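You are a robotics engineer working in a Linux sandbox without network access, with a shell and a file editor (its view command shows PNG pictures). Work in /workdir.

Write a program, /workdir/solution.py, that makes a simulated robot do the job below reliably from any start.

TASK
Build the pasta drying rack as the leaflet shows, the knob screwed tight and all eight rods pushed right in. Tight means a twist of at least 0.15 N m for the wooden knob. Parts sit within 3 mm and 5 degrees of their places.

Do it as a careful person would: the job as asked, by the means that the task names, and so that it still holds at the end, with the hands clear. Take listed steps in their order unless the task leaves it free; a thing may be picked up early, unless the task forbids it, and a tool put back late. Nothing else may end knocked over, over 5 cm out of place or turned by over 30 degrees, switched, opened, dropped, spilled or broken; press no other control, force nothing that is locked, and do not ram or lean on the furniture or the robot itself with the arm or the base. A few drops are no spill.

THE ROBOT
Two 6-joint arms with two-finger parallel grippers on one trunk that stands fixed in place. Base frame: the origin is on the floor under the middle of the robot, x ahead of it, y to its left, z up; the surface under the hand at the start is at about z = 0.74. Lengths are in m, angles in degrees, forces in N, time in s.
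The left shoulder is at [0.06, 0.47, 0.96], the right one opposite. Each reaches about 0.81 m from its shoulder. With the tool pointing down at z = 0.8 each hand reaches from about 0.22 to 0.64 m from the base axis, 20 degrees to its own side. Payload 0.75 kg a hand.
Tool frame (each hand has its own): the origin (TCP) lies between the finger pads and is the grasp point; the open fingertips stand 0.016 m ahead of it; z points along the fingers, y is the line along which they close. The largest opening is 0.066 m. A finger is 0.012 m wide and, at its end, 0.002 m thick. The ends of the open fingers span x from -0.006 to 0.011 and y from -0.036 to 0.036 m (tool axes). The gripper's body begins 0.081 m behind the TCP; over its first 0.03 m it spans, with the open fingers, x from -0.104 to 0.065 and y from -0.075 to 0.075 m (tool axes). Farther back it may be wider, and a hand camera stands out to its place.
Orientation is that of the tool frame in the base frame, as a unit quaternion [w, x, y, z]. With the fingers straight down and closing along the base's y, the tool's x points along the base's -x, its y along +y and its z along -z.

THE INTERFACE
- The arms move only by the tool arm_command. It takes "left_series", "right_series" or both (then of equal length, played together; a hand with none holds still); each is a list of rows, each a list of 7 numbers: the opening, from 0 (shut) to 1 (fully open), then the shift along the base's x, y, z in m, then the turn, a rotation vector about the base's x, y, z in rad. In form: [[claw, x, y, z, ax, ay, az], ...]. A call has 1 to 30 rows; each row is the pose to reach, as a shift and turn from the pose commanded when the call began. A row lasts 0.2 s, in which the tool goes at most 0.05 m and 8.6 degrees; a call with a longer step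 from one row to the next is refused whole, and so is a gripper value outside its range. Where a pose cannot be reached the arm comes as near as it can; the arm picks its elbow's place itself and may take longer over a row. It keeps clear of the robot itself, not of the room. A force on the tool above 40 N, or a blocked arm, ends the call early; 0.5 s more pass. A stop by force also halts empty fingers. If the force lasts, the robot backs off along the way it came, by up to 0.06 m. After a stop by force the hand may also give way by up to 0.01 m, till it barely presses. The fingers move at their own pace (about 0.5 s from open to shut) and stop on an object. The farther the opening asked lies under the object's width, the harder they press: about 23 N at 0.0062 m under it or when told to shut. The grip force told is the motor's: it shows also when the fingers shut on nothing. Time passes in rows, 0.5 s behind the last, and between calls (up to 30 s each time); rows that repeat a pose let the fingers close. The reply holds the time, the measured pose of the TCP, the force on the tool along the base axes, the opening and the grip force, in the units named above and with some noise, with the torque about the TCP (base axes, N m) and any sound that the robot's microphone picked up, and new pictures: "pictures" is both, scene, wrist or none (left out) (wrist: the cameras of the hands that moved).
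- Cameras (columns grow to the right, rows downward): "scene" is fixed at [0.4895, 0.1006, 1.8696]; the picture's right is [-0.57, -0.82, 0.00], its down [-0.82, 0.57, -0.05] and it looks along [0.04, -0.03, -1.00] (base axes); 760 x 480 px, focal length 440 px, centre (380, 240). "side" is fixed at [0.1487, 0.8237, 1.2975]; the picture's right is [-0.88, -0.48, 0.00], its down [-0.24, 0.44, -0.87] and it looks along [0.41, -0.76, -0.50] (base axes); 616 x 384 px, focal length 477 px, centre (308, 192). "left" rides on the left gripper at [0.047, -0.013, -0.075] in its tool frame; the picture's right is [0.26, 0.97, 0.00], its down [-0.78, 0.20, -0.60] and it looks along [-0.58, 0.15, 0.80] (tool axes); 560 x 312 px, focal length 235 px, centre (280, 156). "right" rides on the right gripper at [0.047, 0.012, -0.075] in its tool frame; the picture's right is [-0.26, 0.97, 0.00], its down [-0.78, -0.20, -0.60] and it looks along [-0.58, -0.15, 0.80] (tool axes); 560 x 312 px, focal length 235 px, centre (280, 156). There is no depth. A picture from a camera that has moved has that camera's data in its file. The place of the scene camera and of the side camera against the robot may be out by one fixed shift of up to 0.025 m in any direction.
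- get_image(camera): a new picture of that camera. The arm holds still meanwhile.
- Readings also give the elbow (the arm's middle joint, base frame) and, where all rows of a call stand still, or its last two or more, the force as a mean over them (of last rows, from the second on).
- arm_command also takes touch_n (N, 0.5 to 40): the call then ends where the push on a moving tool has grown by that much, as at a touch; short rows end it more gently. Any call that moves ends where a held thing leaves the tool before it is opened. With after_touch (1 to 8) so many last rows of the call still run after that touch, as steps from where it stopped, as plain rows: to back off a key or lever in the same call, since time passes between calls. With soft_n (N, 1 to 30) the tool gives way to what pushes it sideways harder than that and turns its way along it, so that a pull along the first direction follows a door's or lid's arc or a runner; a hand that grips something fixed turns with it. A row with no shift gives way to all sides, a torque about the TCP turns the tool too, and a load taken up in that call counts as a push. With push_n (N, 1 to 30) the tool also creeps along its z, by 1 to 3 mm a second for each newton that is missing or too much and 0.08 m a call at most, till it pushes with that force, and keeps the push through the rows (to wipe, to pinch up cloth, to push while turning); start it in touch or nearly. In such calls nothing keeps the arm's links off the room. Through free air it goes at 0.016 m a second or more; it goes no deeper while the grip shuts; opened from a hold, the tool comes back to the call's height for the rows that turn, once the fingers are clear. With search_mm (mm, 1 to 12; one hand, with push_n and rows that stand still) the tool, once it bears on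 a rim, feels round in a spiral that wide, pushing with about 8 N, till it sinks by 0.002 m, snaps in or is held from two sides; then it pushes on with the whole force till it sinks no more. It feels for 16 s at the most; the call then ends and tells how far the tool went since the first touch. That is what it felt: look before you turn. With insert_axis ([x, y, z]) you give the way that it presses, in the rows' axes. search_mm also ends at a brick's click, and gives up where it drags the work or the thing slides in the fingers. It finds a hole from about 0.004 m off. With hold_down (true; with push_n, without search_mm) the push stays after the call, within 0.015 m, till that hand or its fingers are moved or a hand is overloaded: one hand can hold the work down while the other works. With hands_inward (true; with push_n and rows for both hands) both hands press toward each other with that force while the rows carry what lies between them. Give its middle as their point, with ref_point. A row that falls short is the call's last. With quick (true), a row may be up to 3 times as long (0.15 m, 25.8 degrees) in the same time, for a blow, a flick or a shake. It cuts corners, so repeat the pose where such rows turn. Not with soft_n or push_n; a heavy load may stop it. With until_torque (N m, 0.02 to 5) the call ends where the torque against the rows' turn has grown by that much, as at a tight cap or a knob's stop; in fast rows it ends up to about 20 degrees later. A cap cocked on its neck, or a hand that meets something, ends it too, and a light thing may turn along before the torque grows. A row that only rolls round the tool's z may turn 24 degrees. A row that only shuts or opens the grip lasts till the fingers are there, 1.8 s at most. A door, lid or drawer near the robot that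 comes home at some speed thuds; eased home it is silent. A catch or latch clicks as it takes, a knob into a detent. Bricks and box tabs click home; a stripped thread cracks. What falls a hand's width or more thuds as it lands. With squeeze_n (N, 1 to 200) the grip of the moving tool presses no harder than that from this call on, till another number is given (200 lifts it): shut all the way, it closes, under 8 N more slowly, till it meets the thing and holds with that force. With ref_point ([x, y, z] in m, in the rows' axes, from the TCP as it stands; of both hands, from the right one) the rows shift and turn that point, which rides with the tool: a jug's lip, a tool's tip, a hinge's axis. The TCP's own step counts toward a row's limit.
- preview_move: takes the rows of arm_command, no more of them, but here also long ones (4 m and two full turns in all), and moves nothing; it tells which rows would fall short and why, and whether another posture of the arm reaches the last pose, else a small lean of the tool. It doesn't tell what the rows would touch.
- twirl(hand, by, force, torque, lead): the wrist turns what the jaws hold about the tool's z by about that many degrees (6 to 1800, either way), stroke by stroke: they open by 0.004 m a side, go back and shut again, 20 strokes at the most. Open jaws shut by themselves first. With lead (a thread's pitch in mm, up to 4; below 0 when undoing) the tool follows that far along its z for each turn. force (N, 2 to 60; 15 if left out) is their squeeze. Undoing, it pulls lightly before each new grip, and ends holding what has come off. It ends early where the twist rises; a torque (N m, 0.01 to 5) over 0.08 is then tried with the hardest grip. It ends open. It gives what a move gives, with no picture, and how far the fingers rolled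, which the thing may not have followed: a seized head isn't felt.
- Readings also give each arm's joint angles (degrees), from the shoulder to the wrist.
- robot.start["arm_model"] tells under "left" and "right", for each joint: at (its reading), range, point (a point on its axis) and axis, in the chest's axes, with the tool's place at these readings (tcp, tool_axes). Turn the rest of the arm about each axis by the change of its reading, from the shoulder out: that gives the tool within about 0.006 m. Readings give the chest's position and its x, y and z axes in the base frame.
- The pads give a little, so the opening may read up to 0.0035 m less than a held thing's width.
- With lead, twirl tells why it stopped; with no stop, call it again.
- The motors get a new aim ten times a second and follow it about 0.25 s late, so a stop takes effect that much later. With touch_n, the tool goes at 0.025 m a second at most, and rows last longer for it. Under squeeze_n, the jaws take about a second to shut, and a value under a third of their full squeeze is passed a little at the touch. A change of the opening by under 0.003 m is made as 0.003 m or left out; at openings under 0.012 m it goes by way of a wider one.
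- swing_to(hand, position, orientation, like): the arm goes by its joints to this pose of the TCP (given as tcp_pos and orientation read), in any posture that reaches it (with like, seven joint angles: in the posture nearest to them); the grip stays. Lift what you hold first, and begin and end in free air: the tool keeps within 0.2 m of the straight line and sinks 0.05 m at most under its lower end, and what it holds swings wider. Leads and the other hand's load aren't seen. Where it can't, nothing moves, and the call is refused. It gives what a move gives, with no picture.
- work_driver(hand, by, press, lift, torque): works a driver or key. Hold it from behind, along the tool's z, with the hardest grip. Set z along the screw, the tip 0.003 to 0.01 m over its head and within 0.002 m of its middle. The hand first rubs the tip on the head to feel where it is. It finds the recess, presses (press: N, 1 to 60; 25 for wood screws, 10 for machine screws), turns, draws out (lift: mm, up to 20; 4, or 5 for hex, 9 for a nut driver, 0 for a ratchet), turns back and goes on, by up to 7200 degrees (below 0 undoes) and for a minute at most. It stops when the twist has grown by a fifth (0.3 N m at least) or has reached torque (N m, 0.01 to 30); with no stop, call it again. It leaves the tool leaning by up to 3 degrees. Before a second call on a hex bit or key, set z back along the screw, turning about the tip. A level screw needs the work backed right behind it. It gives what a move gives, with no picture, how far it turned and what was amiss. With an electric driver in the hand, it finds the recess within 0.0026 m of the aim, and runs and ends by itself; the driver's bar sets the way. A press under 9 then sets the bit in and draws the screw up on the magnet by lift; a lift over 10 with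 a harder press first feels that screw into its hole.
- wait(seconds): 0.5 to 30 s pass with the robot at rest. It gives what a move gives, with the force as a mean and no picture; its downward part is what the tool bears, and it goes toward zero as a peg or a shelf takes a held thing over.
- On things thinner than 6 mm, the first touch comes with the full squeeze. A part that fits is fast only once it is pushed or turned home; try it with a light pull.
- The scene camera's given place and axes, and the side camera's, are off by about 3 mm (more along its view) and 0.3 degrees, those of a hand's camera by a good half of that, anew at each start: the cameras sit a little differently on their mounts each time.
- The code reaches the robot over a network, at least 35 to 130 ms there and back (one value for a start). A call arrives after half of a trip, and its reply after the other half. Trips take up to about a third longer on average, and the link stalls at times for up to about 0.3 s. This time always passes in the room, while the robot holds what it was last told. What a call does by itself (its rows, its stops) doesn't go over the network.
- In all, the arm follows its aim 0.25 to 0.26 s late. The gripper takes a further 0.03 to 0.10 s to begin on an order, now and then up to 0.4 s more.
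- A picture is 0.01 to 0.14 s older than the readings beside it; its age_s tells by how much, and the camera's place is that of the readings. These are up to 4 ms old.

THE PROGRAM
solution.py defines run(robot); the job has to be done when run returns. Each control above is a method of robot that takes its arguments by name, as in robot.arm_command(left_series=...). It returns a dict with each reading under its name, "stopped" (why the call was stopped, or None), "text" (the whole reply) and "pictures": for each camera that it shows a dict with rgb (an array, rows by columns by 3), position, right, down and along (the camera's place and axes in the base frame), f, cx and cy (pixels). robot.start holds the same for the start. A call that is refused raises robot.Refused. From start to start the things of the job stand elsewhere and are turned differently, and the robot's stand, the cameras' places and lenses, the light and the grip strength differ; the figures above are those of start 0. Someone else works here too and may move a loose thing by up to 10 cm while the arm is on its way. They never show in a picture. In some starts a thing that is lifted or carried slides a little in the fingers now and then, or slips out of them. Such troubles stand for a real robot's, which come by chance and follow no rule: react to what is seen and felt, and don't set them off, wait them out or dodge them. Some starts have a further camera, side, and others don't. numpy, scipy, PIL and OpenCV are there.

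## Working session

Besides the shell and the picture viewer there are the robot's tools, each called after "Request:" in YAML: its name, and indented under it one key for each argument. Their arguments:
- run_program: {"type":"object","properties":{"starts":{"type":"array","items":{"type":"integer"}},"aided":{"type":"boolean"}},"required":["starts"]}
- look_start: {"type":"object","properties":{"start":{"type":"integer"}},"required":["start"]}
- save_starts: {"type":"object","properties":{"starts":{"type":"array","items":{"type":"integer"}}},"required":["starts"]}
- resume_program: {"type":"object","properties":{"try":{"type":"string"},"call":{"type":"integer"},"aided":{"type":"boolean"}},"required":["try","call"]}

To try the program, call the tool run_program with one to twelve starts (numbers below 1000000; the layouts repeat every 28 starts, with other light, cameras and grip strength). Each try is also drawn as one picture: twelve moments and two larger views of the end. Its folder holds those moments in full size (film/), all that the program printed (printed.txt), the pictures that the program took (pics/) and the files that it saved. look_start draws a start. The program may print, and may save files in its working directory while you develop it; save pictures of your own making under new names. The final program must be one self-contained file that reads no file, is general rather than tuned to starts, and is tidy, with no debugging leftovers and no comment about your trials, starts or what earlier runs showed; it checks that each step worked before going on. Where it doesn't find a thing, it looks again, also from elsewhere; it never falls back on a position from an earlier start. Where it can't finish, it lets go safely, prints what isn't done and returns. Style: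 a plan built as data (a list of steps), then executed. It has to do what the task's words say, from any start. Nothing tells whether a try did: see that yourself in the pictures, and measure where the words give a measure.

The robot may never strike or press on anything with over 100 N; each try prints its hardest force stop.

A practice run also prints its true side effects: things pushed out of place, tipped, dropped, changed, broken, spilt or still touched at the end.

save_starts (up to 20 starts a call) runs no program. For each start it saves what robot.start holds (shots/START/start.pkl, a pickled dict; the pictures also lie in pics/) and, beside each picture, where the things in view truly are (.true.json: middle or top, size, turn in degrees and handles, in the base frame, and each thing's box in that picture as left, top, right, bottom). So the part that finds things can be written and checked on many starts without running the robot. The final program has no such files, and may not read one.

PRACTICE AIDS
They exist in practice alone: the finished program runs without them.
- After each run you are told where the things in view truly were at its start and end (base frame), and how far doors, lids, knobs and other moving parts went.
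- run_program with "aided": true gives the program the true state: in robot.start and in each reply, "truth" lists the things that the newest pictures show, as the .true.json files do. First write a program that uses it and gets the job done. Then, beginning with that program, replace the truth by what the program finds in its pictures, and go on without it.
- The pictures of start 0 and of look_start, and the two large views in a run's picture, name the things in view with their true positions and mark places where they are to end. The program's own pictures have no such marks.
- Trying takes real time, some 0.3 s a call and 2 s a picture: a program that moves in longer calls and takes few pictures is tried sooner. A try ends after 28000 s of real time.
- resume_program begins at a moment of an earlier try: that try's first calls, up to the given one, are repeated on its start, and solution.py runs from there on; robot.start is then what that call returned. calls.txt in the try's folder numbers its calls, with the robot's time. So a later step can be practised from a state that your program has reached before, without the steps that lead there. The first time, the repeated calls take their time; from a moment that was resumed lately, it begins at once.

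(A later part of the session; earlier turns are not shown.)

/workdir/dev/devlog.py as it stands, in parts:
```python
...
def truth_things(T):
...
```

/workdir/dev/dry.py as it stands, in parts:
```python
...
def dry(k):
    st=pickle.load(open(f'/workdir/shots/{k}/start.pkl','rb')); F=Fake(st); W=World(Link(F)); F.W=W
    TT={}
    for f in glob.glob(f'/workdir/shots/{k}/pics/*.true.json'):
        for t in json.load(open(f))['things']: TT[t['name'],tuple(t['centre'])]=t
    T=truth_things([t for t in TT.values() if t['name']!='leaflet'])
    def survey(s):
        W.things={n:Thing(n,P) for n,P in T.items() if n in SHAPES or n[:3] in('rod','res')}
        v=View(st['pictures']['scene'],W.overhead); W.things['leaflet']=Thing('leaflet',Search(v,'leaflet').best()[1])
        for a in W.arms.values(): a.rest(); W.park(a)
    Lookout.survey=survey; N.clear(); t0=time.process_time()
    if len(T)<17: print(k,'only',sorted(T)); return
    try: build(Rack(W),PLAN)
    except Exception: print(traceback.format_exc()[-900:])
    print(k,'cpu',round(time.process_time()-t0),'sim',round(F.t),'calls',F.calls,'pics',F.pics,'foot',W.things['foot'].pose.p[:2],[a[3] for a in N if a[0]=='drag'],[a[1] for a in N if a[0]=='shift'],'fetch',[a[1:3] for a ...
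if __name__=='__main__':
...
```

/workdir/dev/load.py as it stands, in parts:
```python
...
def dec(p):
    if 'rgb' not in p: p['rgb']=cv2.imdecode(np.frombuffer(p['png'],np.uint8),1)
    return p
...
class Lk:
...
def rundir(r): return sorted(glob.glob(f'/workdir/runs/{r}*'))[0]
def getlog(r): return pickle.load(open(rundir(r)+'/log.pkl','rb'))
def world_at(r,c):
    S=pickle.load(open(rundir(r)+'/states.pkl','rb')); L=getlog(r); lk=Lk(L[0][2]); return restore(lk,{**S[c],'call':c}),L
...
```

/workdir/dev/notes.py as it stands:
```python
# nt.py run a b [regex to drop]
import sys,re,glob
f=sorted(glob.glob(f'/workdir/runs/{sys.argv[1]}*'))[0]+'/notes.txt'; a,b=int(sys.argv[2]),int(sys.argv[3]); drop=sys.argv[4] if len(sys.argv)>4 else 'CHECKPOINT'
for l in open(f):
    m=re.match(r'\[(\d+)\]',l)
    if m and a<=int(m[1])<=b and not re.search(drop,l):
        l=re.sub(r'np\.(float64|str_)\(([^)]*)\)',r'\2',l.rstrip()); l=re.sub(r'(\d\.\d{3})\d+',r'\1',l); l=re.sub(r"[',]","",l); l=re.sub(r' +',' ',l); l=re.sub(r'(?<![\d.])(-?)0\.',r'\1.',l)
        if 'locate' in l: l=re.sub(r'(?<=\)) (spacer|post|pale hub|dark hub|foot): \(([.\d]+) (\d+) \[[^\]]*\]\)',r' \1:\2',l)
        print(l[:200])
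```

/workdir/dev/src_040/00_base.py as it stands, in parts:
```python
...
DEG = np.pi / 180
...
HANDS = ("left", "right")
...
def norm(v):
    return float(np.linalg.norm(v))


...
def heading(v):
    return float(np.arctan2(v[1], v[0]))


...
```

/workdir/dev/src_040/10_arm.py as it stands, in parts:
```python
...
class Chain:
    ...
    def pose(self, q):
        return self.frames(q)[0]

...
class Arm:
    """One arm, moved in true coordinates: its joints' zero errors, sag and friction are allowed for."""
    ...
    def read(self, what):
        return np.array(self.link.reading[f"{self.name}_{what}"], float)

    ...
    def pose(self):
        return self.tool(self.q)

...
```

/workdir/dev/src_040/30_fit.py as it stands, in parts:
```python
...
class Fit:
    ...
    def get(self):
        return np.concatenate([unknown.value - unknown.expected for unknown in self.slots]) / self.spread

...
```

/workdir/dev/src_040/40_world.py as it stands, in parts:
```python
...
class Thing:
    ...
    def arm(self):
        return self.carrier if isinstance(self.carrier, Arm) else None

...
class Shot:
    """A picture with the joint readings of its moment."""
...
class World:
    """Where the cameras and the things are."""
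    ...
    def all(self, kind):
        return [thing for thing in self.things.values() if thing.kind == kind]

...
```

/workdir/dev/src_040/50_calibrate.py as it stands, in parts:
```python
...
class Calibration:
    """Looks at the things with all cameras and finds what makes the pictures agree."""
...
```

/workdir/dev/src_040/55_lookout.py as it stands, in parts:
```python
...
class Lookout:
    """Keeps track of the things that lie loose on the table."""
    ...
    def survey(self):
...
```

Request:
run_program:
  starts: [284,285,286,287,288,289,290,291,292,293,294,295]
  aided: true

```text
start 284: the program ran to its end; ended at 1642 s after 856 calls; force stops 0; side effects: none; picture: runs/040_start284/film.png
truly, at the start (base frame, m): marble foot middle [0.531, -0.014, 0.752], turned 7.0 degrees; square post middle [0.638, 0.296, 0.886], turned -91.0 degrees; pale hub middle [0.608, -0.231, 0.753], turned 36.0 degrees; green spacer middle [0.545, -0.327, 0.751], turned -60.0 degrees; dark hub middle [0.671, 0.164, 0.753], turned -64.0 degrees; rod middle [0.463, 0.279, 0.76], turned -92.0 degrees; rod middle [0.462, 0.239, 0.76], turned -92.0 degrees; rod middle [0.46, 0.199, 0.76], turned -92.0 degrees; rod middle [0.458, 0.16, 0.76], turned -92.0 degrees; rod middle [0.411, -0.182, 0.76], turned -85.0 degrees; rod middle [0.415, -0.222, 0.76], turned -85.0 degrees; rod middle [0.418, -0.262, 0.76], turned -85.0 degrees; rod middle [0.421, -0.302, 0.76], turned -85.0 degrees; wooden knob middle [0.515, -0.528, 0.755], turned -64.0 degrees; rod rest middle [0.416, -0.242, 0.749], turned -85.0 degrees; rod rest middle [0.461, 0.219, 0.749], turned -92.0 degrees
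truly, at the end (base frame, m): marble foot middle [0.323, -0.073, 0.752], turned -13.0 degrees; square post middle [0.323, -0.073, 0.88], turned 167.0 degrees; pale hub middle [0.324, -0.074, 0.942], turned -13.0 degrees; green spacer middle [0.323, -0.073, 0.966], turned 167.0 degrees; dark hub middle [0.324, -0.074, 0.99], turned -58.0 degrees; rod middle [0.408, -0.022, 0.986], turned 122.0 degrees; rod middle [0.269, 0.009, 0.985], turned -148.0 degrees; rod middle [0.227, -0.052, 0.938], turned -104.0 degrees; rod middle [0.348, 0.022, 0.938], turned 167.0 degrees; rod middle [0.3, -0.169, 0.939], turned -13.0 degrees; rod middle [0.419, -0.096, 0.938], turned 76.0 degrees; rod middle [0.376, -0.157, 0.987], turned 33.0 degrees; rod middle [0.241, -0.126, 0.986], turned -58.0 degrees; wooden knob middle [0.323, -0.073, 1.018], turned 74.0 degrees
Mishap in the step 'bring the foot within reach': the foot did not come along.
The knob is down, with a twist of 0.31 N m as read at the wrist.
Mishap in the step 'push rod 2 into the dark hub': the right arm was stopped in row 10 (right hand): the held thing left the tool.
The rack is built.

start 285: the program ran to its end; ended at 1824 s after 969 calls; force stops 0; side effects: none; picture: runs/040_start285/film.png
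truly, at the start (base frame, m): marble foot middle [0.553, 0.022, 0.752], turned 53.0 degrees; square post middle [0.771, 0.15, 0.886], turned -97.0 degrees; pale hub middle [0.41, -0.186, 0.753], turned 80.0 degrees; green spacer middle [0.513, -0.135, 0.751], turned 25.0 degrees; dark hub middle [0.738, 0.306, 0.753], turned -80.0 degrees; rod middle [0.53, 0.309, 0.76], turned -67.0 degrees; rod middle [0.546, 0.273, 0.76], turned -67.0 degrees; rod middle [0.562, 0.236, 0.76], turned -67.0 degrees; rod middle [0.578, 0.199, 0.76], turned -67.0 degrees; rod middle [0.616, -0.223, 0.76], turned -98.0 degrees; rod middle [0.611, -0.262, 0.76], turned -98.0 degrees; rod middle [0.605, -0.302, 0.76], turned -98.0 degrees; rod middle [0.6, -0.342, 0.76], turned -98.0 degrees; wooden knob middle [0.715, -0.447, 0.755], turned -102.0 degrees; rod rest middle [0.608, -0.282, 0.749], turned -98.0 degrees; rod rest middle [0.554, 0.254, 0.749], turned -67.0 degrees
truly, at the end (base frame, m): marble foot middle [0.344, 0.087, 0.752], turned 70.0 degrees; square post middle [0.344, 0.087, 0.88], turned 160.0 degrees; pale hub middle [0.344, 0.087, 0.942], turned 70.0 degrees; green spacer middle [0.345, 0.087, 0.966], turned -20.0 degrees; dark hub middle [0.345, 0.087, 0.99], turned -65.0 degrees; rod middle [0.434, 0.128, 0.987], turned -65.0 degrees; rod middle [0.303, 0.176, 0.986], turned -155.0 degrees; rod middle [0.252, 0.12, 0.938], turned -110.0 degrees; rod middle [0.378, 0.179, 0.938], turned 160.0 degrees; rod middle [0.311, -0.006, 0.938], turned -20.0 degrees; rod middle [0.437, 0.054, 0.938], turned -19.0 degrees; rod middle [0.388, -0.001, 0.986], turned 25.0 degrees; rod middle [0.256, 0.046, 0.987], turned -64.0 degrees; wooden knob middle [0.344,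 0.087, 1.018], turned -86.0 degrees
Mishap in the step 'slide the pale hub onto the post': the pale hub is not where it was.
The knob is down, with a twist of 0.39 N m as read at the wrist.
The rack is built.

start 286: the program ran to its end; ended at 1627 s after 857 calls; force stops 0; side effects: none; picture: runs/040_start286/film.png
truly, at the start (base frame, m): marble foot middle [0.383, -0.108, 0.752], turned -178.0 degrees; square post middle [0.671, 0.243, 0.886], turned -117.0 degrees; pale hub middle [0.628, -0.408, 0.753], turned 89.0 degrees; green spacer middle [0.593, -0.167, 0.751], turned 148.0 degrees; dark hub middle [0.656, 0.352, 0.753], turned -95.0 degrees; rod middle [0.344, 0.192, 0.76], turned -76.0 degrees; rod middle [0.354, 0.153, 0.76], turned -76.0 degrees; rod middle [0.364, 0.114, 0.76], turned -76.0 degrees; rod middle [0.374, 0.076, 0.76], turned -76.0 degrees; rod middle [0.466, -0.255, 0.76], turned -97.0 degrees; rod middle [0.461, -0.295, 0.76], turned -97.0 degrees; rod middle [0.456, -0.335, 0.76], turned -97.0 degrees; rod middle [0.451, -0.374, 0.76], turned -97.0 degrees; wooden knob middle [0.682, -0.478, 0.755], turned 134.0 degrees; rod rest middle [0.459, -0.315, 0.749], turned -97.0 degrees; rod rest middle [0.359, 0.134, 0.749], turned -76.0 degrees
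truly, at the end (base frame, m): marble foot middle [0.383, -0.108, 0.752], turned -178.0 degrees; square post middle [0.383, -0.108, 0.88], turned -178.0 degrees; pale hub middle [0.383, -0.108, 0.942], turned 1.0 degrees; green spacer middle [0.383, -0.108, 0.966], turned 92.0 degrees; dark hub middle [0.383, -0.108, 0.99], turned -133.0 degrees; rod middle [0.481, -0.105, 0.939], turned 3.0 degrees; rod middle [0.312, -0.04, 0.987], turned 42.0 degrees; rod middle [0.451, -0.037, 0.986], turned 137.0 degrees; rod middle [0.383, -0.01, 0.938], turned 92.0 degrees; rod middle [0.385, -0.206, 0.938], turned -179.0 degrees; rod middle [0.285, -0.11, 0.938], turned 91.0 degrees; rod middle [0.316, -0.18, 0.986], turned -43.0 degrees; rod middle [0.455, -0.175, 0.988], turned 46.0 degrees; wooden knob middle [0.383, -0.108, 1.018], turned 177.0 degrees; rod rest middle [0.459, -0.313, 0.749], turned -97.0 degrees
The knob is down, with a twist of 0.40 N m as read at the wrist.
The rack is built.

start 287: the program ran to its end; ended at 1659 s after 879 calls; force stops 0; side effects: none; picture: runs/040_start287/film.png
truly, at the start (base frame, m): marble foot middle [0.586, 0.157, 0.752], turned 70.0 degrees; square post middle [0.656, 0.318, 0.886], turned -90.0 degrees; pale hub middle [0.605, -0.054, 0.753], turned 156.0 degrees; green spacer middle [0.456, -0.051, 0.751], turned 23.0 degrees; dark hub middle [0.701, 0.554, 0.753], turned -33.0 degrees; rod middle [0.428, 0.425, 0.76], turned -58.0 degrees; rod middle [0.45, 0.392, 0.76], turned -58.0 degrees; rod middle [0.471, 0.358, 0.76], turned -58.0 degrees; rod middle [0.492, 0.324, 0.76], turned -58.0 degrees; rod middle [0.431, -0.171, 0.76], turned -115.0 degrees; rod middle [0.415,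 -0.207, 0.76], turned -115.0 degrees; rod middle [0.398, -0.243, 0.76], turned -115.0 degrees; rod middle [0.381, -0.279, 0.76], turned -115.0 degrees; wooden knob middle [0.664, -0.16, 0.755], turned -69.0 degrees; rod rest middle [0.406, -0.225, 0.749], turned -115.0 degrees; rod rest middle [0.46, 0.375, 0.749], turned -58.0 degrees
truly, at the end (base frame, m): marble foot middle [0.317, 0.078, 0.752], turned 77.0 degrees; square post middle [0.318, 0.078, 0.88], turned 167.0 degrees; pale hub middle [0.317, 0.078, 0.942], turned 166.0 degrees; green spacer middle [0.318, 0.078, 0.966], turned -14.0 degrees; dark hub middle [0.317, 0.078, 0.99], turned -59.0 degrees; rod middle [0.402, 0.128, 0.987], turned -58.0 degrees; rod middle [0.265, 0.161, 0.986], turned 31.0 degrees; rod middle [0.222, 0.101, 0.939], turned -104.0 degrees; rod middle [0.341, 0.173, 0.938], turned 166.0 degrees; rod middle [0.293, -0.018, 0.938], turned 166.0 degrees; rod middle [0.413, 0.055, 0.938], turned -15.0 degrees; rod middle [0.37, -0.006, 0.986], turned -149.0 degrees; rod middle [0.233, 0.027, 0.986], turned 121.0 degrees; wooden knob middle [0.318, 0.078, 1.018], turned -37.0 degrees; rod rest middle [0.461, 0.374, 0.749], turned -58.0 degrees
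Mishap in the step 'screw the knob tight': the left arm was stopped in row 1 (left hand): the held thing left the tool.
The knob is down, with a twist of 0.29 N m as read at the wrist.
The rack is built.

start 288: the program ran to its end; ended at 1751 s after 926 calls; force stops 0; side effects: none; picture: runs/040_start288/film.png
truly, at the start (base frame, m): marble foot middle [0.531, 0.158, 0.752], turned -106.0 degrees; square post middle [0.666, 0.385, 0.886], turned -95.0 degrees; pale hub middle [0.577, -0.175, 0.753], turned -24.0 degrees; green spacer middle [0.615, -0.323, 0.751], turned -69.0 degrees; dark hub middle [0.662, 0.516, 0.753], turned 111.0 degrees; rod middle [0.485, 0.441, 0.76], turned -87.0 degrees; rod middle [0.487, 0.401, 0.76], turned -87.0 degrees; rod middle [0.489, 0.361, 0.76], turned -87.0 degrees; rod middle [0.491, 0.321, 0.76], turned -87.0 degrees; rod middle [0.377, -0.118, 0.76], turned -78.0 degrees; rod middle [0.386, -0.157, 0.76], turned -78.0 degrees; rod middle [0.394, -0.197, 0.76], turned -78.0 degrees; rod middle [0.402, -0.236, 0.76], turned -78.0 degrees; wooden knob middle [0.672, -0.299, 0.755], turned 126.0 degrees; rod rest middle [0.39, -0.177, 0.749], turned -78.0 degrees
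truly, at the end (base frame, m): marble foot middle [0.318, 0.079, 0.752], turned -107.0 degrees; square post middle [0.318, 0.079, 0.88], turned 163.0 degrees; pale hub middle [0.318, 0.079, 0.942], turned -17.0 degrees; green spacer middle [0.318, 0.079, 0.966], turned -17.0 degrees; dark hub middle [0.319, 0.079, 0.99], turned 28.0 degrees; rod middle [0.272, 0.166, 0.986], turned -152.0 degrees; rod middle [0.412, 0.049, 0.939], turned 73.0 degrees; rod middle [0.224, 0.106, 0.938], turned -107.0 degrees; rod middle [0.349, 0.172, 0.939], turned 162.0 degrees; rod middle [0.406, -0.252, 0.76], turned -79.0 degrees; rod middle [0.395, -0.214, 0.76], turned 101.0 degrees; rod middle [0.364, -0.008, 0.987], turned -153.0 degrees; rod middle [0.287, -0.014, 0.938], turned -19.0 degrees; wooden knob middle [0.318, 0.079, 1.018], turned 158.0 degrees; rod rest middle [0.488, 0.379, 0.749], turned -87.0 degrees
The knob is down, with a twist of 0.29 N m as read at the wrist.
Mishap in the step 'push rod 2 into the pale hub': the fingers have no room at the rod 8.
Mishap in the step 'push rod 2 into the pale hub': the fingers have no room at the rod 6.
Mishap in the step 'push rod 2 into the dark hub': the rod 7 is out of reach.
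Mishap in the step 'push rod 3 into the dark hub': the rod 7 is out of reach.
Mishap in the step 'push rod 3 into the dark hub': the rod 8 is out of reach.
Mishap in the step 'push rod 3 into the dark hub': the rod 8 cannot be held in a way that suits its place.
Mishap in the step 'push rod 3 into the dark hub': the rod 7 cannot be held in a way that suits its place.
Mishap in the step 'push rod 3 into the dark hub': the rod 8 cannot be held in a way that suits its place.
Mishap in the step 'push rod 3 into the dark hub': the rod 8 cannot be held in a way that suits its place.
Not done: push rod 3 into the dark hub; push rod 4 into the dark hub; check rod 1 of the pale hub; check rod 1 of the dark hub; check rod 3 of the pale hub; check rod 3 of the dark hub; check rod 2 of the pale hub; check rod 2 of the dark hub; check rod 4 of the pale hub; check rod 4 of the dark hub.

start 289: the program ran to its end; ended at 1802 s after 948 calls; force stops 0; side effects: none; picture: runs/040_start289/film.png
truly, at the start (base frame, m): marble foot middle [0.454, -0.051, 0.752], turned 102.0 degrees; square post middle [0.563, 0.15, 0.886], turned -54.0 degrees; pale hub middle [0.646, -0.093, 0.753], turned 31.0 degrees; green spacer middle [0.679, -0.224, 0.751], turned -105.0 degrees; dark hub middle [0.675, 0.154, 0.753], turned -96.0 degrees; rod middle [0.442, 0.395, 0.76], turned -93.0 degrees; rod middle [0.44, 0.356, 0.76], turned -93.0 degrees; rod middle [0.438, 0.316, 0.76], turned -93.0 degrees; rod middle [0.435, 0.276, 0.76], turned -93.0 degrees; rod middle [0.418, -0.202, 0.76], turned -69.0 degrees; rod middle [0.432, -0.239, 0.76], turned -69.0 degrees; rod middle [0.447, -0.277, 0.76], turned -69.0 degrees; rod middle [0.461, -0.314, 0.76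], turned -69.0 degrees; wooden knob middle [0.646, -0.428, 0.755], turned -55.0 degrees; rod rest middle [0.439, -0.258, 0.749], turned -69.0 degrees; post holder middle [0.563, 0.15, 0.755], turned -54.0 degrees
truly, at the end (base frame, m): marble foot middle [0.322, 0.074, 0.752], turned 104.0 degrees; square post middle [0.322, 0.074, 0.88], turned -166.0 degrees; pale hub middle [0.323, 0.074, 0.942], turned 104.0 degrees; green spacer middle [0.322, 0.075, 0.966], turned 14.0 degrees; dark hub middle [0.323, 0.074, 0.99], turned 149.0 degrees; rod middle [0.239, 0.125, 0.986], turned -122.0 degrees; rod middle [0.374, 0.158, 0.986], turned 148.0 degrees; rod middle [0.418, 0.098, 0.938], turned 105.0 degrees; rod middle [0.299, 0.171, 0.937], turned -167.0 degrees; rod middle [0.346, -0.022, 0.938], turned -76.0 degrees; rod middle [0.227, 0.051, 0.938], turned -76.0 degrees; rod middle [0.271, -0.01, 0.986], turned -31.0 degrees; rod middle [0.408, 0.024, 0.986], turned 59.0 degrees; wooden knob middle [0.322, 0.074, 1.018], turned 22.0 degrees; rod rest middle [0.439, 0.335, 0.749], turned -94.0 degrees
The knob is down, with a twist of 0.37 N m as read at the wrist.
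The rack is built.

start 290: the program ran to its end; ended at 1480 s after 765 calls; force stops 0; side effects: none; picture: runs/040_start290/film.png
truly, at the start (base frame, m): marble foot middle [0.506, 0.003, 0.752], turned 2.0 degrees; square post middle [0.716, 0.16, 0.886], turned -76.0 degrees; pale hub middle [0.534, -0.144, 0.753], turned 9.0 degrees; green spacer middle [0.626, -0.103, 0.751], turned -174.0 degrees; dark hub middle [0.579, 0.181, 0.753], turned 166.0 degrees; rod middle [0.407, 0.342, 0.76], turned -91.0 degrees; rod middle [0.406, 0.302, 0.76], turned -91.0 degrees; rod middle [0.405, 0.262, 0.76], turned -91.0 degrees; rod middle [0.404, 0.222, 0.76], turned -91.0 degrees; rod middle [0.488, -0.27, 0.76], turned -94.0 degrees; rod middle [0.485, -0.31, 0.76], turned -94.0 degrees; rod middle [0.482, -0.35, 0.76], turned -94.0 degrees; rod middle [0.479, -0.39, 0.76], turned -94.0 degrees; wooden knob middle [0.63, -0.369, 0.755], turned -165.0 degrees; rod rest middle [0.406, 0.282, 0.749], turned -91.0 degrees; rod rest middle [0.483, -0.33, 0.749], turned -94.0 degrees
truly, at the end (base frame, m): marble foot middle [0.302, -0.063, 0.752], turned -18.0 degrees; square post middle [0.302, -0.063, 0.88], turned 162.0 degrees; pale hub middle [0.302, -0.064, 0.942], turned -108.0 degrees; green spacer middle [0.302, -0.064, 0.966], turned 162.0 degrees; dark hub middle [0.302, -0.064, 0.99], turned 117.0 degrees; rod middle [0.39, -0.02, 0.987], turned 117.0 degrees; rod middle [0.255, 0.023, 0.986], turned -152.0 degrees; rod middle [0.208, -0.036, 0.938], turned -108.0 degrees; rod middle [0.333, 0.029, 0.938], turned -19.0 degrees; rod middle [0.274, -0.158, 0.938], turned -17.0 degrees; rod middle [0.396, -0.092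, 0.938], turned 72.0 degrees; rod middle [0.349, -0.15, 0.986], turned 28.0 degrees; rod middle [0.215, -0.109, 0.986], turned -63.0 degrees; wooden knob middle [0.302, -0.063, 1.018], turned -33.0 degrees; rod rest middle [0.405, 0.282, 0.749], turned -92.0 degrees; rod rest middle [0.483, -0.33, 0.749], turned -94.0 degrees
The knob is down, with a twist of 0.36 N m as read at the wrist.
The rack is built.

start 291: the program ran to its end; ended at 1693 s after 921 calls; force stops 0; side effects: none; picture: runs/040_start291/film.png
truly, at the start (base frame, m): marble foot middle [0.579, 0.044, 0.752], turned 50.0 degrees; square post middle [0.722, 0.269, 0.886], turned -78.0 degrees; pale hub middle [0.629, -0.155, 0.753], turned 22.0 degrees; green spacer middle [0.617, -0.241, 0.751], turned -130.0 degrees; dark hub middle [0.712, 0.372, 0.753], turned 5.0 degrees; rod middle [0.511, 0.337, 0.76], turned -117.0 degrees; rod middle [0.493, 0.301, 0.76], turned -117.0 degrees; rod middle [0.475, 0.266, 0.76], turned -117.0 degrees; rod middle [0.457, 0.23, 0.76], turned -117.0 degrees; rod middle [0.42, -0.22, 0.76], turned -94.0 degrees; rod middle [0.418, -0.26, 0.76], turned -94.0 degrees; rod middle [0.415, -0.3, 0.76], turned -94.0 degrees; rod middle [0.412, -0.34, 0.76], turned -94.0 degrees; wooden knob middle [0.503, -0.442, 0.755], turned 60.0 degrees; rod rest middle [0.416, -0.28, 0.749], turned -94.0 degrees; rod rest middle [0.484, 0.284, 0.749], turned -117.0 degrees
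truly, at the end (base frame, m): marble foot middle [0.341, 0.092, 0.752], turned 51.0 degrees; square post middle [0.341, 0.092, 0.88], turned 141.0 degrees; pale hub middle [0.341, 0.092, 0.942], turned 51.0 degrees; green spacer middle [0.341, 0.092, 0.966], turned -39.0 degrees; dark hub middle [0.341, 0.092, 0.99], turned -85.0 degrees; rod middle [0.348, -0.007, 0.986], turned -3.0 degrees; rod middle [0.331, 0.19, 0.986], turned -174.0 degrees; rod middle [0.263, 0.153, 0.938], turned -129.0 degrees; rod middle [0.404, 0.167, 0.938], turned 140.0 degrees; rod middle [0.279, 0.014, 0.938], turned 141.0 degrees; rod middle [0.418, 0.031, 0.938], turned -131.0 degrees; rod middle [0.439, 0.1, 0.986], turned 87.0 degrees; rod middle [0.243, 0.083, 0.988], turned -82.0 degrees; wooden knob middle [0.341, 0.092, 1.018], turned 26.0 degrees; rod rest middle [0.416, -0.286, 0.749], turned -93.0 degrees
Mishap in the step 'bring the foot within reach': the foot did not come along.
The knob is down, with a twist of 0.34 N m as read at the wrist.
Mishap in the step 'push rod 2 into the dark hub': the fingers have no room at the rod 7.
Mishap in the step 'push rod 3 into the dark hub': the rod 8 is out of reach.
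The rack is built.

start 292: the program ran to its end; ended at 1574 s after 852 calls; force stops 0; side effects: none; picture: runs/040_start292/film.png
truly, at the start (base frame, m): marble foot middle [0.476, 0.054, 0.752], turned 140.0 degrees; square post middle [0.721, 0.18, 0.886], turned -83.0 degrees; pale hub middle [0.653, -0.355, 0.753], turned 96.0 degrees; green spacer middle [0.535, -0.163, 0.751], turned -162.0 degrees; dark hub middle [0.749, 0.392, 0.753], turned 27.0 degrees; rod middle [0.587, 0.331, 0.76], turned -103.0 degrees; rod middle [0.578, 0.292, 0.76], turned -103.0 degrees; rod middle [0.569, 0.253, 0.76], turned -103.0 degrees; rod middle [0.56, 0.214, 0.76], turned -103.0 degrees; rod middle [0.488, -0.268, 0.76], turned -79.0 degrees; rod middle [0.495, -0.307, 0.76], turned -79.0 degrees; rod middle [0.502, -0.347, 0.76], turned -79.0 degrees; rod middle [0.51, -0.386, 0.76], turned -79.0 degrees; wooden knob middle [0.731, -0.382, 0.755], turned 42.0 degrees; rod rest middle [0.499, -0.327, 0.749], turned -79.0 degrees
truly, at the end (base frame, m): marble foot middle [0.346, 0.092, 0.752], turned 139.0 degrees; square post middle [0.346, 0.092, 0.88], turned 139.0 degrees; pale hub middle [0.346, 0.092, 0.942], turned 139.0 degrees; green spacer middle [0.346, 0.092, 0.966], turned 139.0 degrees; dark hub middle [0.346, 0.092, 0.99], turned -86.0 degrees; rod middle [0.444, 0.097, 0.986], turned 94.0 degrees; rod middle [0.339, 0.19, 0.986], turned -173.0 degrees; rod middle [0.271, 0.155, 0.938], turned -131.0 degrees; rod middle [0.41, 0.166, 0.938], turned 139.0 degrees; rod middle [0.282, 0.016, 0.938], turned -34.0 degrees; rod middle [0.421, 0.028, 0.938], turned 49.0 degrees; rod middle [0.354, -0.007, 0.987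], turned 4.0 degrees; rod middle [0.248, 0.085, 0.987], turned -85.0 degrees; wooden knob middle [0.346, 0.092, 1.018], turned 69.0 degrees; rod rest middle [0.498, -0.323, 0.749], turned -78.0 degrees
The knob is down, with a twist of 0.39 N m as read at the wrist.
The rack is built.

start 293: the program ran to its end; ended at 1828 s after 940 calls; force stops 0; side effects: none; picture: runs/040_start293/film.png
truly, at the start (base frame, m): marble foot middle [0.529, 0.175, 0.752], turned 12.0 degrees; square post middle [0.661, 0.485, 0.886], turned -119.0 degrees; pale hub middle [0.619, -0.017, 0.753], turned 86.0 degrees; green spacer middle [0.422, -0.217, 0.751], turned 12.0 degrees; dark hub middle [0.5, 0.578, 0.753], turned 45.0 degrees; rod middle [0.417, 0.443, 0.76], turned -73.0 degrees; rod middle [0.429, 0.405, 0.76], turned -73.0 degrees; rod middle [0.441, 0.367, 0.76], turned -73.0 degrees; rod middle [0.453, 0.329, 0.76], turned -73.0 degrees; rod middle [0.429, 0.009, 0.76], turned -63.0 degrees; rod middle [0.447, -0.027, 0.76], turned -63.0 degrees; rod middle [0.466, -0.062, 0.76], turned -63.0 degrees; rod middle [0.484, -0.098, 0.76], turned -63.0 degrees; wooden knob middle [0.737, -0.189, 0.755], turned -109.0 degrees; rod rest middle [0.435, 0.386, 0.749], turned -73.0 degrees; rod rest middle [0.457, -0.045, 0.749], turned -63.0 degrees
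truly, at the end (base frame, m): marble foot middle [0.351, 0.131, 0.752], turned 15.0 degrees; square post middle [0.352, 0.131, 0.88], turned -165.0 degrees; pale hub middle [0.352, 0.131, 0.942], turned 105.0 degrees; green spacer middle [0.352, 0.131, 0.966], turned -165.0 degrees; dark hub middle [0.352, 0.131, 0.99], turned 60.0 degrees; rod middle [0.267, 0.18, 0.986], turned -121.0 degrees; rod middle [0.401, 0.216, 0.986], turned 150.0 degrees; rod middle [0.447, 0.155, 0.939], turned 105.0 degrees; rod middle [0.326, 0.226, 0.938], turned 14.0 degrees; rod middle [0.429, 0.008, 0.76], turned -63.0 degrees; rod middle [0.378, 0.035, 0.938], turned -77.0 degrees; rod middle [0.257, 0.104, 0.938], turned -67.0 degrees; rod middle [0.301, 0.046, 0.986], turned -31.0 degrees; wooden knob middle [0.352, 0.131, 1.018], turned 137.0 degrees; rod rest middle [0.436, 0.385, 0.749], turned -73.0 degrees
Mishap in the step 'set the knob on the post': the fingers have no room at the knob.
The knob is down, with a twist of 0.29 N m as read at the wrist.
Mishap in the step 'push rod 4 into the dark hub': the rod 8 is out of reach.
Mishap in the step 'push rod 4 into the dark hub': the rod 8 is out of reach.
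Mishap in the step 'push rod 4 into the dark hub': the rod 8 is out of reach.
Mishap in the step 'push rod 4 into the dark hub': the fingers have no room at the rod 8.
Mishap in the step 'push rod 4 into the dark hub': the rod 8 is out of reach.
Mishap in the step 'push rod 4 into the dark hub': the rod 8 is out of reach.
Not done: push rod 4 into the dark hub; check rod 1 of the pale hub; check rod 1 of the dark hub; check rod 3 of the pale hub; check rod 3 of the dark hub; check rod 2 of the pale hub; check rod 2 of the dark hub; check rod 4 of the pale hub; check rod 4 of the dark hub.

start 294: the program ran to its end; ended at 1775 s after 911 calls; force stops 0; side effects: none; picture: runs/040_start294/film.png
truly, at the start (base frame, m): marble foot middle [0.485, 0.013, 0.752], turned 47.0 degrees; square post middle [0.653, 0.185, 0.886], turned -82.0 degrees; pale hub middle [0.578, -0.17, 0.753], turned -136.0 degrees; green spacer middle [0.766, -0.398, 0.751], turned -157.0 degrees; dark hub middle [0.634, 0.378, 0.753], turned 22.0 degrees; rod middle [0.393, 0.356, 0.76], turned -58.0 degrees; rod middle [0.415, 0.323, 0.76], turned -58.0 degrees; rod middle [0.436, 0.289, 0.76], turned -58.0 degrees; rod middle [0.457, 0.255, 0.76], turned -58.0 degrees; rod middle [0.378, -0.161, 0.76], turned -76.0 degrees; rod middle [0.388, -0.2, 0.76], turned -76.0 degrees; rod middle [0.398, -0.238, 0.76], turned -76.0 degrees; rod middle [0.408, -0.277, 0.76], turned -76.0 degrees; wooden knob middle [0.618, -0.272, 0.755], turned -94.0 degrees; rod rest middle [0.393, -0.219, 0.749], turned -76.0 degrees; rod rest middle [0.425, 0.306, 0.749], turned -58.0 degrees
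truly, at the end (base frame, m): marble foot middle [0.34, 0.093, 0.752], turned 44.0 degrees; square post middle [0.34, 0.093, 0.88], turned 134.0 degrees; pale hub middle [0.34, 0.093, 0.942], turned -47.0 degrees; green spacer middle [0.34, 0.093, 0.966], turned -136.0 degrees; dark hub middle [0.34, 0.093, 0.99], turned -1.0 degrees; rod middle [0.242, 0.095, 0.986], turned 89.0 degrees; rod middle [0.343, 0.192, 0.986], turned -1.0 degrees; rod middle [0.412, 0.161, 0.938], turned -47.0 degrees; rod middle [0.274, 0.166, 0.938], turned 43.0 degrees; rod middle [0.408, 0.022, 0.938], turned 43.0 degrees; rod middle [0.269, 0.024, 0.938], turned -39.0 degrees; rod middle [0.341, -0.006, 0.986], turned 0.0 degrees; rod middle [0.439, 0.092, 0.986], turned 81.0 degrees; wooden knob middle [0.34, 0.093, 1.018], turned -110.0 degrees; rod rest middle [0.424, 0.307, 0.749], turned -58.0 degrees
Mishap in the step 'bring the foot within reach': the foot did not come along.
The knob is down, with a twist of 0.30 N m as read at the wrist.
Mishap in the step 'check rod 2 of the pale hub': the rod 5 cannot be reached to push it home.
The rack is built.

start 295: the program ran to its end; ended at 1587 s after 817 calls; force stops 0; side effects: none; picture: runs/040_start295/film.png
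truly, at the start (base frame, m): marble foot middle [0.613, -0.102, 0.752], turned 25.0 degrees; square post middle [0.693, 0.265, 0.886], turned -88.0 degrees; pale hub middle [0.48, -0.481, 0.753], turned 90.0 degrees; green spacer middle [0.404, -0.055, 0.751], turned -132.0 degrees; dark hub middle [0.56, 0.084, 0.753], turned 70.0 degrees; rod middle [0.396, 0.355, 0.76], turned -98.0 degrees; rod middle [0.391, 0.315, 0.76], turned -98.0 degrees; rod middle [0.385, 0.276, 0.76], turned -98.0 degrees; rod middle [0.379, 0.236, 0.76], turned -98.0 degrees; rod middle [0.428, -0.26, 0.76], turned -98.0 degrees; rod middle [0.422, -0.299, 0.76], turned -98.0 degrees; rod middle [0.417, -0.339, 0.76], turned -98.0 degrees; rod middle [0.411, -0.379, 0.76], turned -98.0 degrees; wooden knob middle [0.566, -0.472, 0.755], turned 167.0 degrees; rod rest middle [0.419, -0.319, 0.749], turned -98.0 degrees; rod rest middle [0.388, 0.296, 0.749], turned -98.0 degrees
truly, at the end (base frame, m): marble foot middle [0.322, -0.075, 0.752], turned 12.0 degrees; square post middle [0.322, -0.075, 0.88], turned -168.0 degrees; pale hub middle [0.322, -0.075, 0.942], turned 12.0 degrees; green spacer middle [0.322, -0.075, 0.966], turned -168.0 degrees; dark hub middle [0.322, -0.075, 0.99], turned 57.0 degrees; rod middle [0.239, -0.022, 0.987], turned -123.0 degrees; rod middle [0.377, 0.007, 0.986], turned 147.0 degrees; rod middle [0.419, -0.057, 0.939], turned -86.0 degrees; rod middle [0.304, 0.022, 0.938], turned -168.0 degrees; rod middle [0.343, -0.171, 0.939], turned -168.0 degrees; rod middle [0.226, -0.097, 0.938], turned -70.0 degrees; rod middle [0.267, -0.156, 0.986], turned -34.0 degrees; rod middle [0.405, -0.129, 0.987], turned 56.0 degrees; wooden knob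 middle [0.322, -0.075, 1.018], turned -157.0 degrees; rod rest middle [0.419, -0.319, 0.749], turned -98.0 degrees; rod rest middle [0.388, 0.295, 0.749], turned -98.0 degrees
The knob is down, with a twist of 0.35 N m as read at the wrist.
The rack is built.
```

```bash
cd /workdir; grep -E 'STEP push|fetch rod|shift rod|closed rod|TROUBLE|put down rod' runs/040_start288/notes.txt | sed 's/np.float64//g' | cut -c1-150 | head -40; echo; grep -E 'STEP push|fetch rod|shift rod|closed rod|TROUBLE|put down rod' runs/040_start293/notes.txt | sed 's/np.float64//g' | cut -c1-150 | head -40
```

```text
[381] STEP push rod 1 into the pale hub 736.9 95
[381] fetch rod 4 0.1 left [ -8.17   0.   -23.61] 10
[389] closed rod 4 10.7 33.5 [ 1.03  0.19 -0.23] ([0.491, 0.321, 0.76], -87.0, 90)
[430] STEP push rod 2 into the pale hub 825.1 112
[430] fetch rod 8 0.0 right [-8.38 -0.   22.26] 20
[434] TROUBLE the fingers have no room at the rod 8 
[442] fetch rod 6 0.3 right [-8.27 -0.   23.61] 10
[445] TROUBLE the fingers have no room at the rod 6 
[451] fetch rod 5 0.4 right [-8.27 -0.   23.61] 10
[459] closed rod 5 10.7 33.4 [-0.63 -0.58  0.85] ([0.405, -0.246, 0.76], -79.0, 90)
[498] STEP push rod 3 into the pale hub 948.1 128
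[498] fetch rod 3 0.1 left [ -8.18   0.   -23.61] 10
[507] closed rod 3 10.7 33.0 [ 0.9  -0.02  0.97] ([0.489, 0.361, 0.76], -88.0, 90)
[544] STEP push rod 4 into the pale hub 1028.1 138
[544] fetch rod 2 1.4 left [ -8.18   0.   -23.61] 10
[556] closed rod 2 10.7 32.8 [1.56 0.15 0.15] ([0.487, 0.4, 0.76], -87.0, 90)
[596] STEP push rod 1 into the dark hub 1113.3 148
[596] fetch rod 1 0.1 left [ -8.19   0.   -23.61] 10
[609] closed rod 1 10.7 32.7 [ 1.6   0.46 -0.87] ([0.486, 0.44, 0.76], -87.0, 90)
[635] STEP push rod 2 into the dark hub 1180.1 156
[635] shift rod 7
[635] TROUBLE the rod 7 is out of reach 
[646] fetch rod 6 0.8 right [ -8.  -0. -25.] 0
[656] closed rod 6 10.7 32.6 [0.38 0.35 0.09] ([0.398, -0.209, 0.76], -79.0, 90)
[687] STEP push rod 3 into the dark hub 1288.4 181
[687] shift rod 7
[687] TROUBLE the rod 7 is out of reach 
[699] shift rod 8
[699] TROUBLE the rod 8 is out of reach 
[708] shift rod 7
[718] closed rod 7 10.7 32.5 [ 0.47 -0.29  0.11] ([0.382, -0.129, 0.76], -79.0, 90)
[720] put down rod 7 [ 0.4  -0.25  0.76] 90 ([0.382, -0.128, 0.81], -79.0, 90)
[725] shift rod 8
[733] closed rod 8 10.7 32.9 [-1.07  0.03  0.54] ([0.39, -0.172, 0.76], -79.0, 90)
[735] put down rod 8 [ 0.4  -0.21  0.76] 90 ([0.389, -0.173, 0.811], -79.0, 90)
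[740] shift rod 8
[750] closed rod 8 10.7 33.2 [0.15 0.56 0.72] ([0.399, -0.211, 0.76], 101.0, 90)
[752] put down rod 8 [ 0.4  -0.21  0.76] 90 ([0.396, -0.211, 0.81], 101.0, 90)
[757] TROUBLE the rod 8 cannot be held in a way that suits its place 
[764] shift rod 8

[286] TROUBLE the fingers have no room at the knob 
[479] STEP push rod 1 into the pale hub 969.4 121
[479] fetch rod 1 0.0 left [ -8.3   -0.   -22.26] 20
[488] closed rod 1 10.7 27.2 [-0.16 -0.5  -2.29] ([0.453, 0.329, 0.76], -72.0, 90)
[517] STEP push rod 2 into the pale hub 1046.0 133
[517] fetch rod 7 0.0 right [-8.29  0.   22.27] 20
[534] closed rod 7 10.7 27.4 [0.66 2.43 0.11] ([0.448, -0.028, 0.76], -63.0, 90)
[567] STEP push rod 3 into the pale hub 1129.3 143
[567] fetch rod 2 0.1 left [-8.2  -0.   23.61] 10
[575] closed rod 2 10.7 27.0 [ 1.07 -0.74 -0.28] ([0.442, 0.367, 0.76], -73.0, 90)
[605] STEP push rod 4 into the pale hub 1196.3 152
[605] fetch rod 6 4.3 right [-8.  0.  0.] 0
[613] closed rod 6 10.7 27.0 [ 1.19 -0.64  1.35] ([0.466, -0.062, 0.761], -63.0, 90)
[661] STEP push rod 1 into the dark hub 1288.7 164
[661] fetch rod 3 0.1 left [-8.21 -0.   23.61] 10
[673] closed rod 3 10.7 27.1 [ 1.05  1.   -0.48] ([0.43, 0.404, 0.76], -73.0, 90)
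[733] STEP push rod 2 into the dark hub 1414.2 176
[733] fetch rod 5 2.1 right [-8.29  0.   22.27] 20
[742] closed rod 5 10.7 27.0 [ 0.88 -0.84 -1.48] ([0.483, -0.097, 0.76], -63.0, 90)
[806] STEP push rod 3 into the dark hub 1538.7 195
[806] fetch rod 4 0.2 left [-8.21 -0.   23.61] 10
[819] closed rod 4 10.7 27.0 [ 0.9  -0.62  0.27] ([0.417, 0.442, 0.76], -73.0, 90)
[870] closed rod 4 10.7 26.7 [-1.65  0.84  0.49] ([0.266, 0.178, 0.986], -119.0, 93)
[884] STEP push rod 4 into the dark hub 1701.0 217
[884] shift rod 8
[884] TROUBLE the rod 8 is out of reach 
[894] shift rod 8
[894] TROUBLE the rod 8 is out of reach 
[905] shift rod 8
[905] TROUBLE the rod 8 is out of reach 
[916] shift rod 8
[921] TROUBLE the fingers have no room at the rod 8 
[929] shift rod 8
[929] TROUBLE the rod 8 is out of reach 
[938] shift rod 8
[938] TROUBLE the rod 8 is out of reach 
```

```bash
cd /workdir; python3 dev/notes.py 040_start288 430 460 'CHECKPOINT|review' | cut -c1-230; cat > /tmp/b.py <<'E'
exec(open('/workdir/dev/load.py').read())
run=sys.argv[1]
S=pickle.load(open(rundir(run)+'/states.pkl','rb')); L=getlog(run)
ks=sorted(S)
for k in [ks[0]]+[k for k in ks if k>int(sys.argv[2])][:3]:
    W,L=world_at(run,k); print(k,S[k]['tag'],[(n,W.things[n].pose.p[:2].round(3).tolist(),round(heading(W.things[n].pose.R[:,2])/DEG)) for n in ['rest 2']+[f'rod {i}' for i in range(5,9)] if W.things[n].carrier is None])
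last=None
for i,(n,k,r) in enumerate(L):
    t=[(tuple(t['centre'][:2]),t['yaw']) for t in r.get('truth',[]) if t['name']=='rod rest' and t['centre'][1]<0]
    if t and (last is None or norm(np.array(t[0][0])-last)>.0015): print(i,t); last=np.array(t[0][0])
E
python3 /tmp/b.py 040_start288 400
```

```text
[430] locate [left left right] 2.0 {rod 4: (.77 189 [-.1 -.0 -4.1 -.2 .1 .0]) pale hub:.67 dark hub:.77 spacer:.71 knob: (.68 48 [-.2 -.4 -.8 2.3 -3.3 .0]) post:.86 foot:.96}
[430] gauge rod 4 .75 .78 97.8
[430] gauge rod 4 .79 .3 97.9
[430] shortfall rod 4 [-.09 .14 2.1 ] True ([.35 .172 .939] 162.0 92) ([.318 .079 .942] -17.0 0)
[430] STEP push rod 2 into the pale hub 825.1 112
[430] fetch rod 8 .0 right [-8.38 -. 22.26] 20
[434] locate [right] 1.5 {rod 8: (.5 41 [1.1 2.3 .1 .0 -.0 .3]) rod 5: (.56 38 [.4 -1.6 .1 -.0 .0 1.1]) rod 6: (.54 36 [.2 -1.1 .1 -.0 .0 .3]) rod 7: (.55 34 [1.7 1.5 .2 .0 -.0 .4])}
[434] locate [right] 4 {rod 8: (.78 62 [6.8 -25.0 .5 -.0 -.0 .3]) rod 5: (.79 57 [-3.0 13.7 .1 -.0 .0 .5]) rod 6: (.45 27 [-3.2 14.8 -.1 .0 -.0 -1.7]) rod 7: (.78 62 [-1.5 14.1 .3 -.0 -.0 .4])}
[434] ends rod 8 3 .3 False
[434] TROUBLE the fingers have no room at the rod 8
[442] fetch rod 6 .3 right [-8.27 -. 23.61] 10
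[445] locate [right] 1.5 {rod 6: (.96 55 [-1.0 13.3 .3 .0 -.0 .2]) rod 5: (.45 30 [-.0 5.9 -.2 .0 -.0 -.4]) rod 7: (.51 19 [-.2 .9 .0 .0 -.0 .0]) rod 8: (.92 33 [.2 -.9 .2 .0 -.0 -.1])}
[445] ends rod 6 0 .0 False
[445] TROUBLE the fingers have no room at the rod 6
[451] fetch rod 5 .4 right [-8.27 -. 23.61] 10
[454] locate [right] 1.5 {rod 5: (.65 51 [.2 1.6 -.1 .0 -.0 .1]) rod 6: (.93 35 [-.1 .3 .2 .0 -.0 -.0]) rod 7: (.57 23 [.0 -.1 -.0 .0 -.0 .1]) rod 8: (.95 41 [.2 -.7 .2 .0 -.0 -.3])}
[454] locate [right] 4 {rod 5: (.66 51 [.3 1.6 -.2 -.0 -.0 .1]) rod 6: (.93 35 [-.1 .3 .2 .0 -.0 -.0]) rod 7: (.94 41 [-2.9 13.3 .3 .0 -.0 .0]) rod 8: (.95 41 [.2 -.7 .2 .0 -.0 -.3])}
[454] ends rod 5 0 .0 False
[455] settle 0 [ .61 1.32 -.04]
[456] locate [right] 1.5 {rod 5: (.4 32 [1.4 1.1 .1 .0 -.0 -.8]) rod 6: (.95 28 [.0 -.2 .3 -.0 -.0 -.0]) rod 7: (.55 19 [.3 -1.3 -.1 -.0 .0 -.1]) rod 8: (.95 33 [.3 -1.3 .2 .0 -.0 -.4])}
[456] locate [right] 4 {rod 5: (.56 49 [9.1 1.6 .2 .0 -.0 .1]) rod 6: (.95 28 [.0 -.2 .3 -.0 -.0 -.0]) rod 7: (.94 32 [-2.8 12.7 .4 .0 -.0 -.0]) rod 8: (.95 33 [.3 -1.4 .3 .0 -.0 -.4])}
[456] ends rod 5 5 .3 False
[457] settle 0 [-1.09 .29 .55]
[458] locate [right] .7 {rod 5: (.48 41 [.6 -1.2 .2 .0 -.0 .1]) rod 6: (.97 23 [.2 -.9 .2 -.0 -.0 -.1]) rod 7: (.35 9 [.0 -.0 -.0 -.0 .0 -.1]) rod 8: (.98 4 [.3 -1.3 -.5 -.0 .0 -.2])}
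[459] closed rod 5 10.7 33.4 [-.63 -.58 .85] ([.405 -.246 .76] -79.0 90)
40 find the parts [('rest 2', [0.392, -0.191], 73), ('rod 5', [0.404, -0.25], 12), ('rod 6', [0.396, -0.211], 12), ('rod 7', [0.387, -0.172], 12), ('rod 8', [0.379, -0.132], 12)]
430 push rod 1 into the pale hub [('rest 2', [0.392, -0.191], 73), ('rod 5', [0.404, -0.25], 12), ('rod 6', [0.396, -0.211], 12), ('rod 7', [0.387, -0.172], 12), ('rod 8', [0.379, -0.132], 12)]
461 rod 5 picked [('rest 2', [0.392, -0.191], 73), ('rod 6', [0.395, -0.197], 12), ('rod 7', [0.387, -0.172], 12), ('rod 8', [0.386, -0.157], 13)]
498 push rod 2 into the pale hub [('rest 2', [0.392, -0.191], 73), ('rod 6', [0.395, -0.197], 12), ('rod 7', [0.387, -0.172], 12), ('rod 8', [0.386, -0.157], 13)]
0 [((0.39, -0.177), -78.0)]
459 [((0.393, -0.187), -79.0)]
656 [((0.394, -0.189), -79.0)]
733 [((0.394, -0.193), -79.0)]
754 [((0.395, -0.191), -79.0)]
775 [((0.395, -0.194), -79.0)]
806 [((0.397, -0.196), -79.0)]
829 [((0.397, -0.193), -79.0)]
861 [((0.397, -0.191), -79.0)]
917 [((0.397, -0.193), -79.0)]
```

```bash
cd /workdir; cat > dev/recal2.py <<'E'
# recal2.py 'variant code' run... : redoes survey + calibration on recorded pictures; prints the rests' errors (along, across) after each adjust
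exec(open('/workdir/dev/load.py').read())
def note(*a): pass
def keep_fit(*a): pass
exec(sys.argv[1])
np.set_printoptions(precision=1,suppress=True,linewidth=200)
for r in [d for a in sys.argv[2:] for d in sorted(glob.glob(f'/workdir/runs/{a}*'))]:
    S=pickle.load(open(r+'/states.pkl','rb')); L=pickle.load(open(r+'/log.pkl','rb')); c0=min(S)
    [dec(p) for p in L[0][2]['pictures'].values()]
    W=World(Lk(L[0][2])); todo=[i for i in range(c0+1) if L[i][0]=='get_image']; TT={}
    for i in range(c0+1):
        for t in L[i][2].get('truth',[]): TT[t['name'],tuple(np.round(t['centre'],2))]=t
    T=truth_things([t for t in TT.values() if t['name']!='leaflet']); out=[]
    def shoot(self,name):
        if not todo or L[todo[0]][1]['camera']!=name: return None
        i=todo.pop(0)
        for n,k,x in L[:i+1]: self.link.reading.update(x)
        return Shot(self,name,dec(L[i][2]['pictures'][name]))
    World.shoot=shoot; World.park=lambda *a:None; Arm.rest=lambda *a:None; World.sight=lambda self,arm,*a:self.shoot(arm.name)
    def errs():
        E=np.array([t.pose.p-T[n].p for n,t in W.things.items() if t.kind in ('foot','pale hub','dark hub','spacer','knob','post') and n in T]); m=np.median(E,0)*(1,1,0)
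        R=[]
        for rest in W.all('rest'):
            c=np.mean([P.p for n,P in T.items() if n[:3]=='rod' and norm((P.p-rest.pose.p)[:2])<.1],0)
            R+=list(((rest.pose.p-c-m)@rest.pose.R)[:2]*1e3)
        return np.array(R),np.median(np.linalg.norm(E-m,axis=1))*1e3
    if not hasattr(Calibration,'adj0'): Calibration.adj0=Calibration.adjust
    def adjust(self,reaches):
        if not out: out.append(errs()[0])
        self.adj0(reaches); out.append(errs()[0])
    Calibration.adjust=adjust
    try: Lookout(W).survey()
    except Exception as e: print('  (',e,')')
    print(r[-3:],*out,'med %.1f'%errs()[1],np.concatenate([W.arms[h].zero/DEG for h in HANDS]) if 'ZERO' in sys.argv[1] else '',flush=True)
E
export OMP_NUM_THREADS=1; (python3 dev/recal2.py 'ZERO=1' 040_start288 040_start291 038_start270 038_start260 > /tmp/r0.txt 2>&1 &) ; python3 dev/recal2.py '
import inspect
ZERO=1
src=open(glob.glob("/workdir/dev/src/50*")[0]).read().replace(" if view.name in HANDS or thing.kind != \"rod\"","")
exec(src)' 040_start288 040_start291 038_start270 038_start260; sleep 8; cat /tmp/r0.txt
```

```text
288 [ 3.1 -2.2  0.6 -6. ] [ 1.2  0.5  0.1 -1.3] [ 0.9  0.4  0.6 -0.9] [ 0.7  0.4  0.6 -0.9] med 0.7 [-0.4 -0.  -0.5  1.4  0.3 -2.   0.9  0.8 -0.3 -3.6 -0.7  2.9]
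291 [0.3 0.7 2.  4.7] [-0.   0.1 -0.1  0.3] [-0.2  0.  -0.1  0.1] [-0.2  0.1 -0.1  0.1] med 0.4 [-0.7  0.1 -0.3  1.8  0.1 -1.2 -0.7  0.   0.   2.3 -0.8 -2.8]
270 [ 0.4  2.6 17.4  3.8] [-0.8 -0.3 14.6  0.6] [0.  0.1 9.9 0.1] [ 0.3  0.2  6.8 -0. ] med 0.4 [ 0.7  0.7 -0.3 -3.2  0.4 -2.7  0.  -0.1 -0.5  1.1  1.2 -0.1]
260 [-1.  -7.  -9.3 -0.5] [-1.3 -0.2 -1.4  0.9] [-0.5 -0.1 -0.6  0. ] [-0.   0.  -0.5 -0.2] med 1.0 [-0.1 -0.1 -0.3  1.3  0.3 -1.9  0.7  0.5 -0.3 -3.7 -0.7  3.1]
288 [ 3.1 -2.2  0.6 -6. ] [  1.2   0.7  -3.8 -13.8] [  1.4   0.5  -2.4 -13.4] [  1.4   0.6  -2.4 -13.4] med 0.9 [-0.4 -0.  -0.5  1.3  0.3 -1.9  1.   1.1 -0.5 -3.5 -0.7  2.9]
291 [0.3 0.7 2.  4.7] [-0.1  0.4  0.4  0.9] [-0.2  0.1  0.   0. ] [-0.1  0.2  0.1  0. ] med 0.5 [-0.7  0.1 -0.4  1.8  0.1 -1.2 -0.7 -0.   0.1  2.3 -0.9 -2.8]
270 [ 0.4  2.6 17.4  3.8] [-0.8 -0.5 13.7  1.3] [-0.3 -0.  11.5  0.3] [0.2 0.2 9.5 0.2] med 0.4 [ 0.7  0.7 -0.2 -3.2  0.4 -2.7  0.1 -0.2 -0.5  1.1  1.1 -0.1]
260 [-1.  -7.  -9.3 -0.5] [-1.2 -0.1 -1.6  1.6] [-0.5  0.  -0.5 -0.1] [-0.1  0.1 -0.4 -0.3] med 1.0 [-0.1 -0.1 -0.3  1.3  0.2 -1.9  0.7  0.5 -0.3 -3.7 -0.7  3.1]
```

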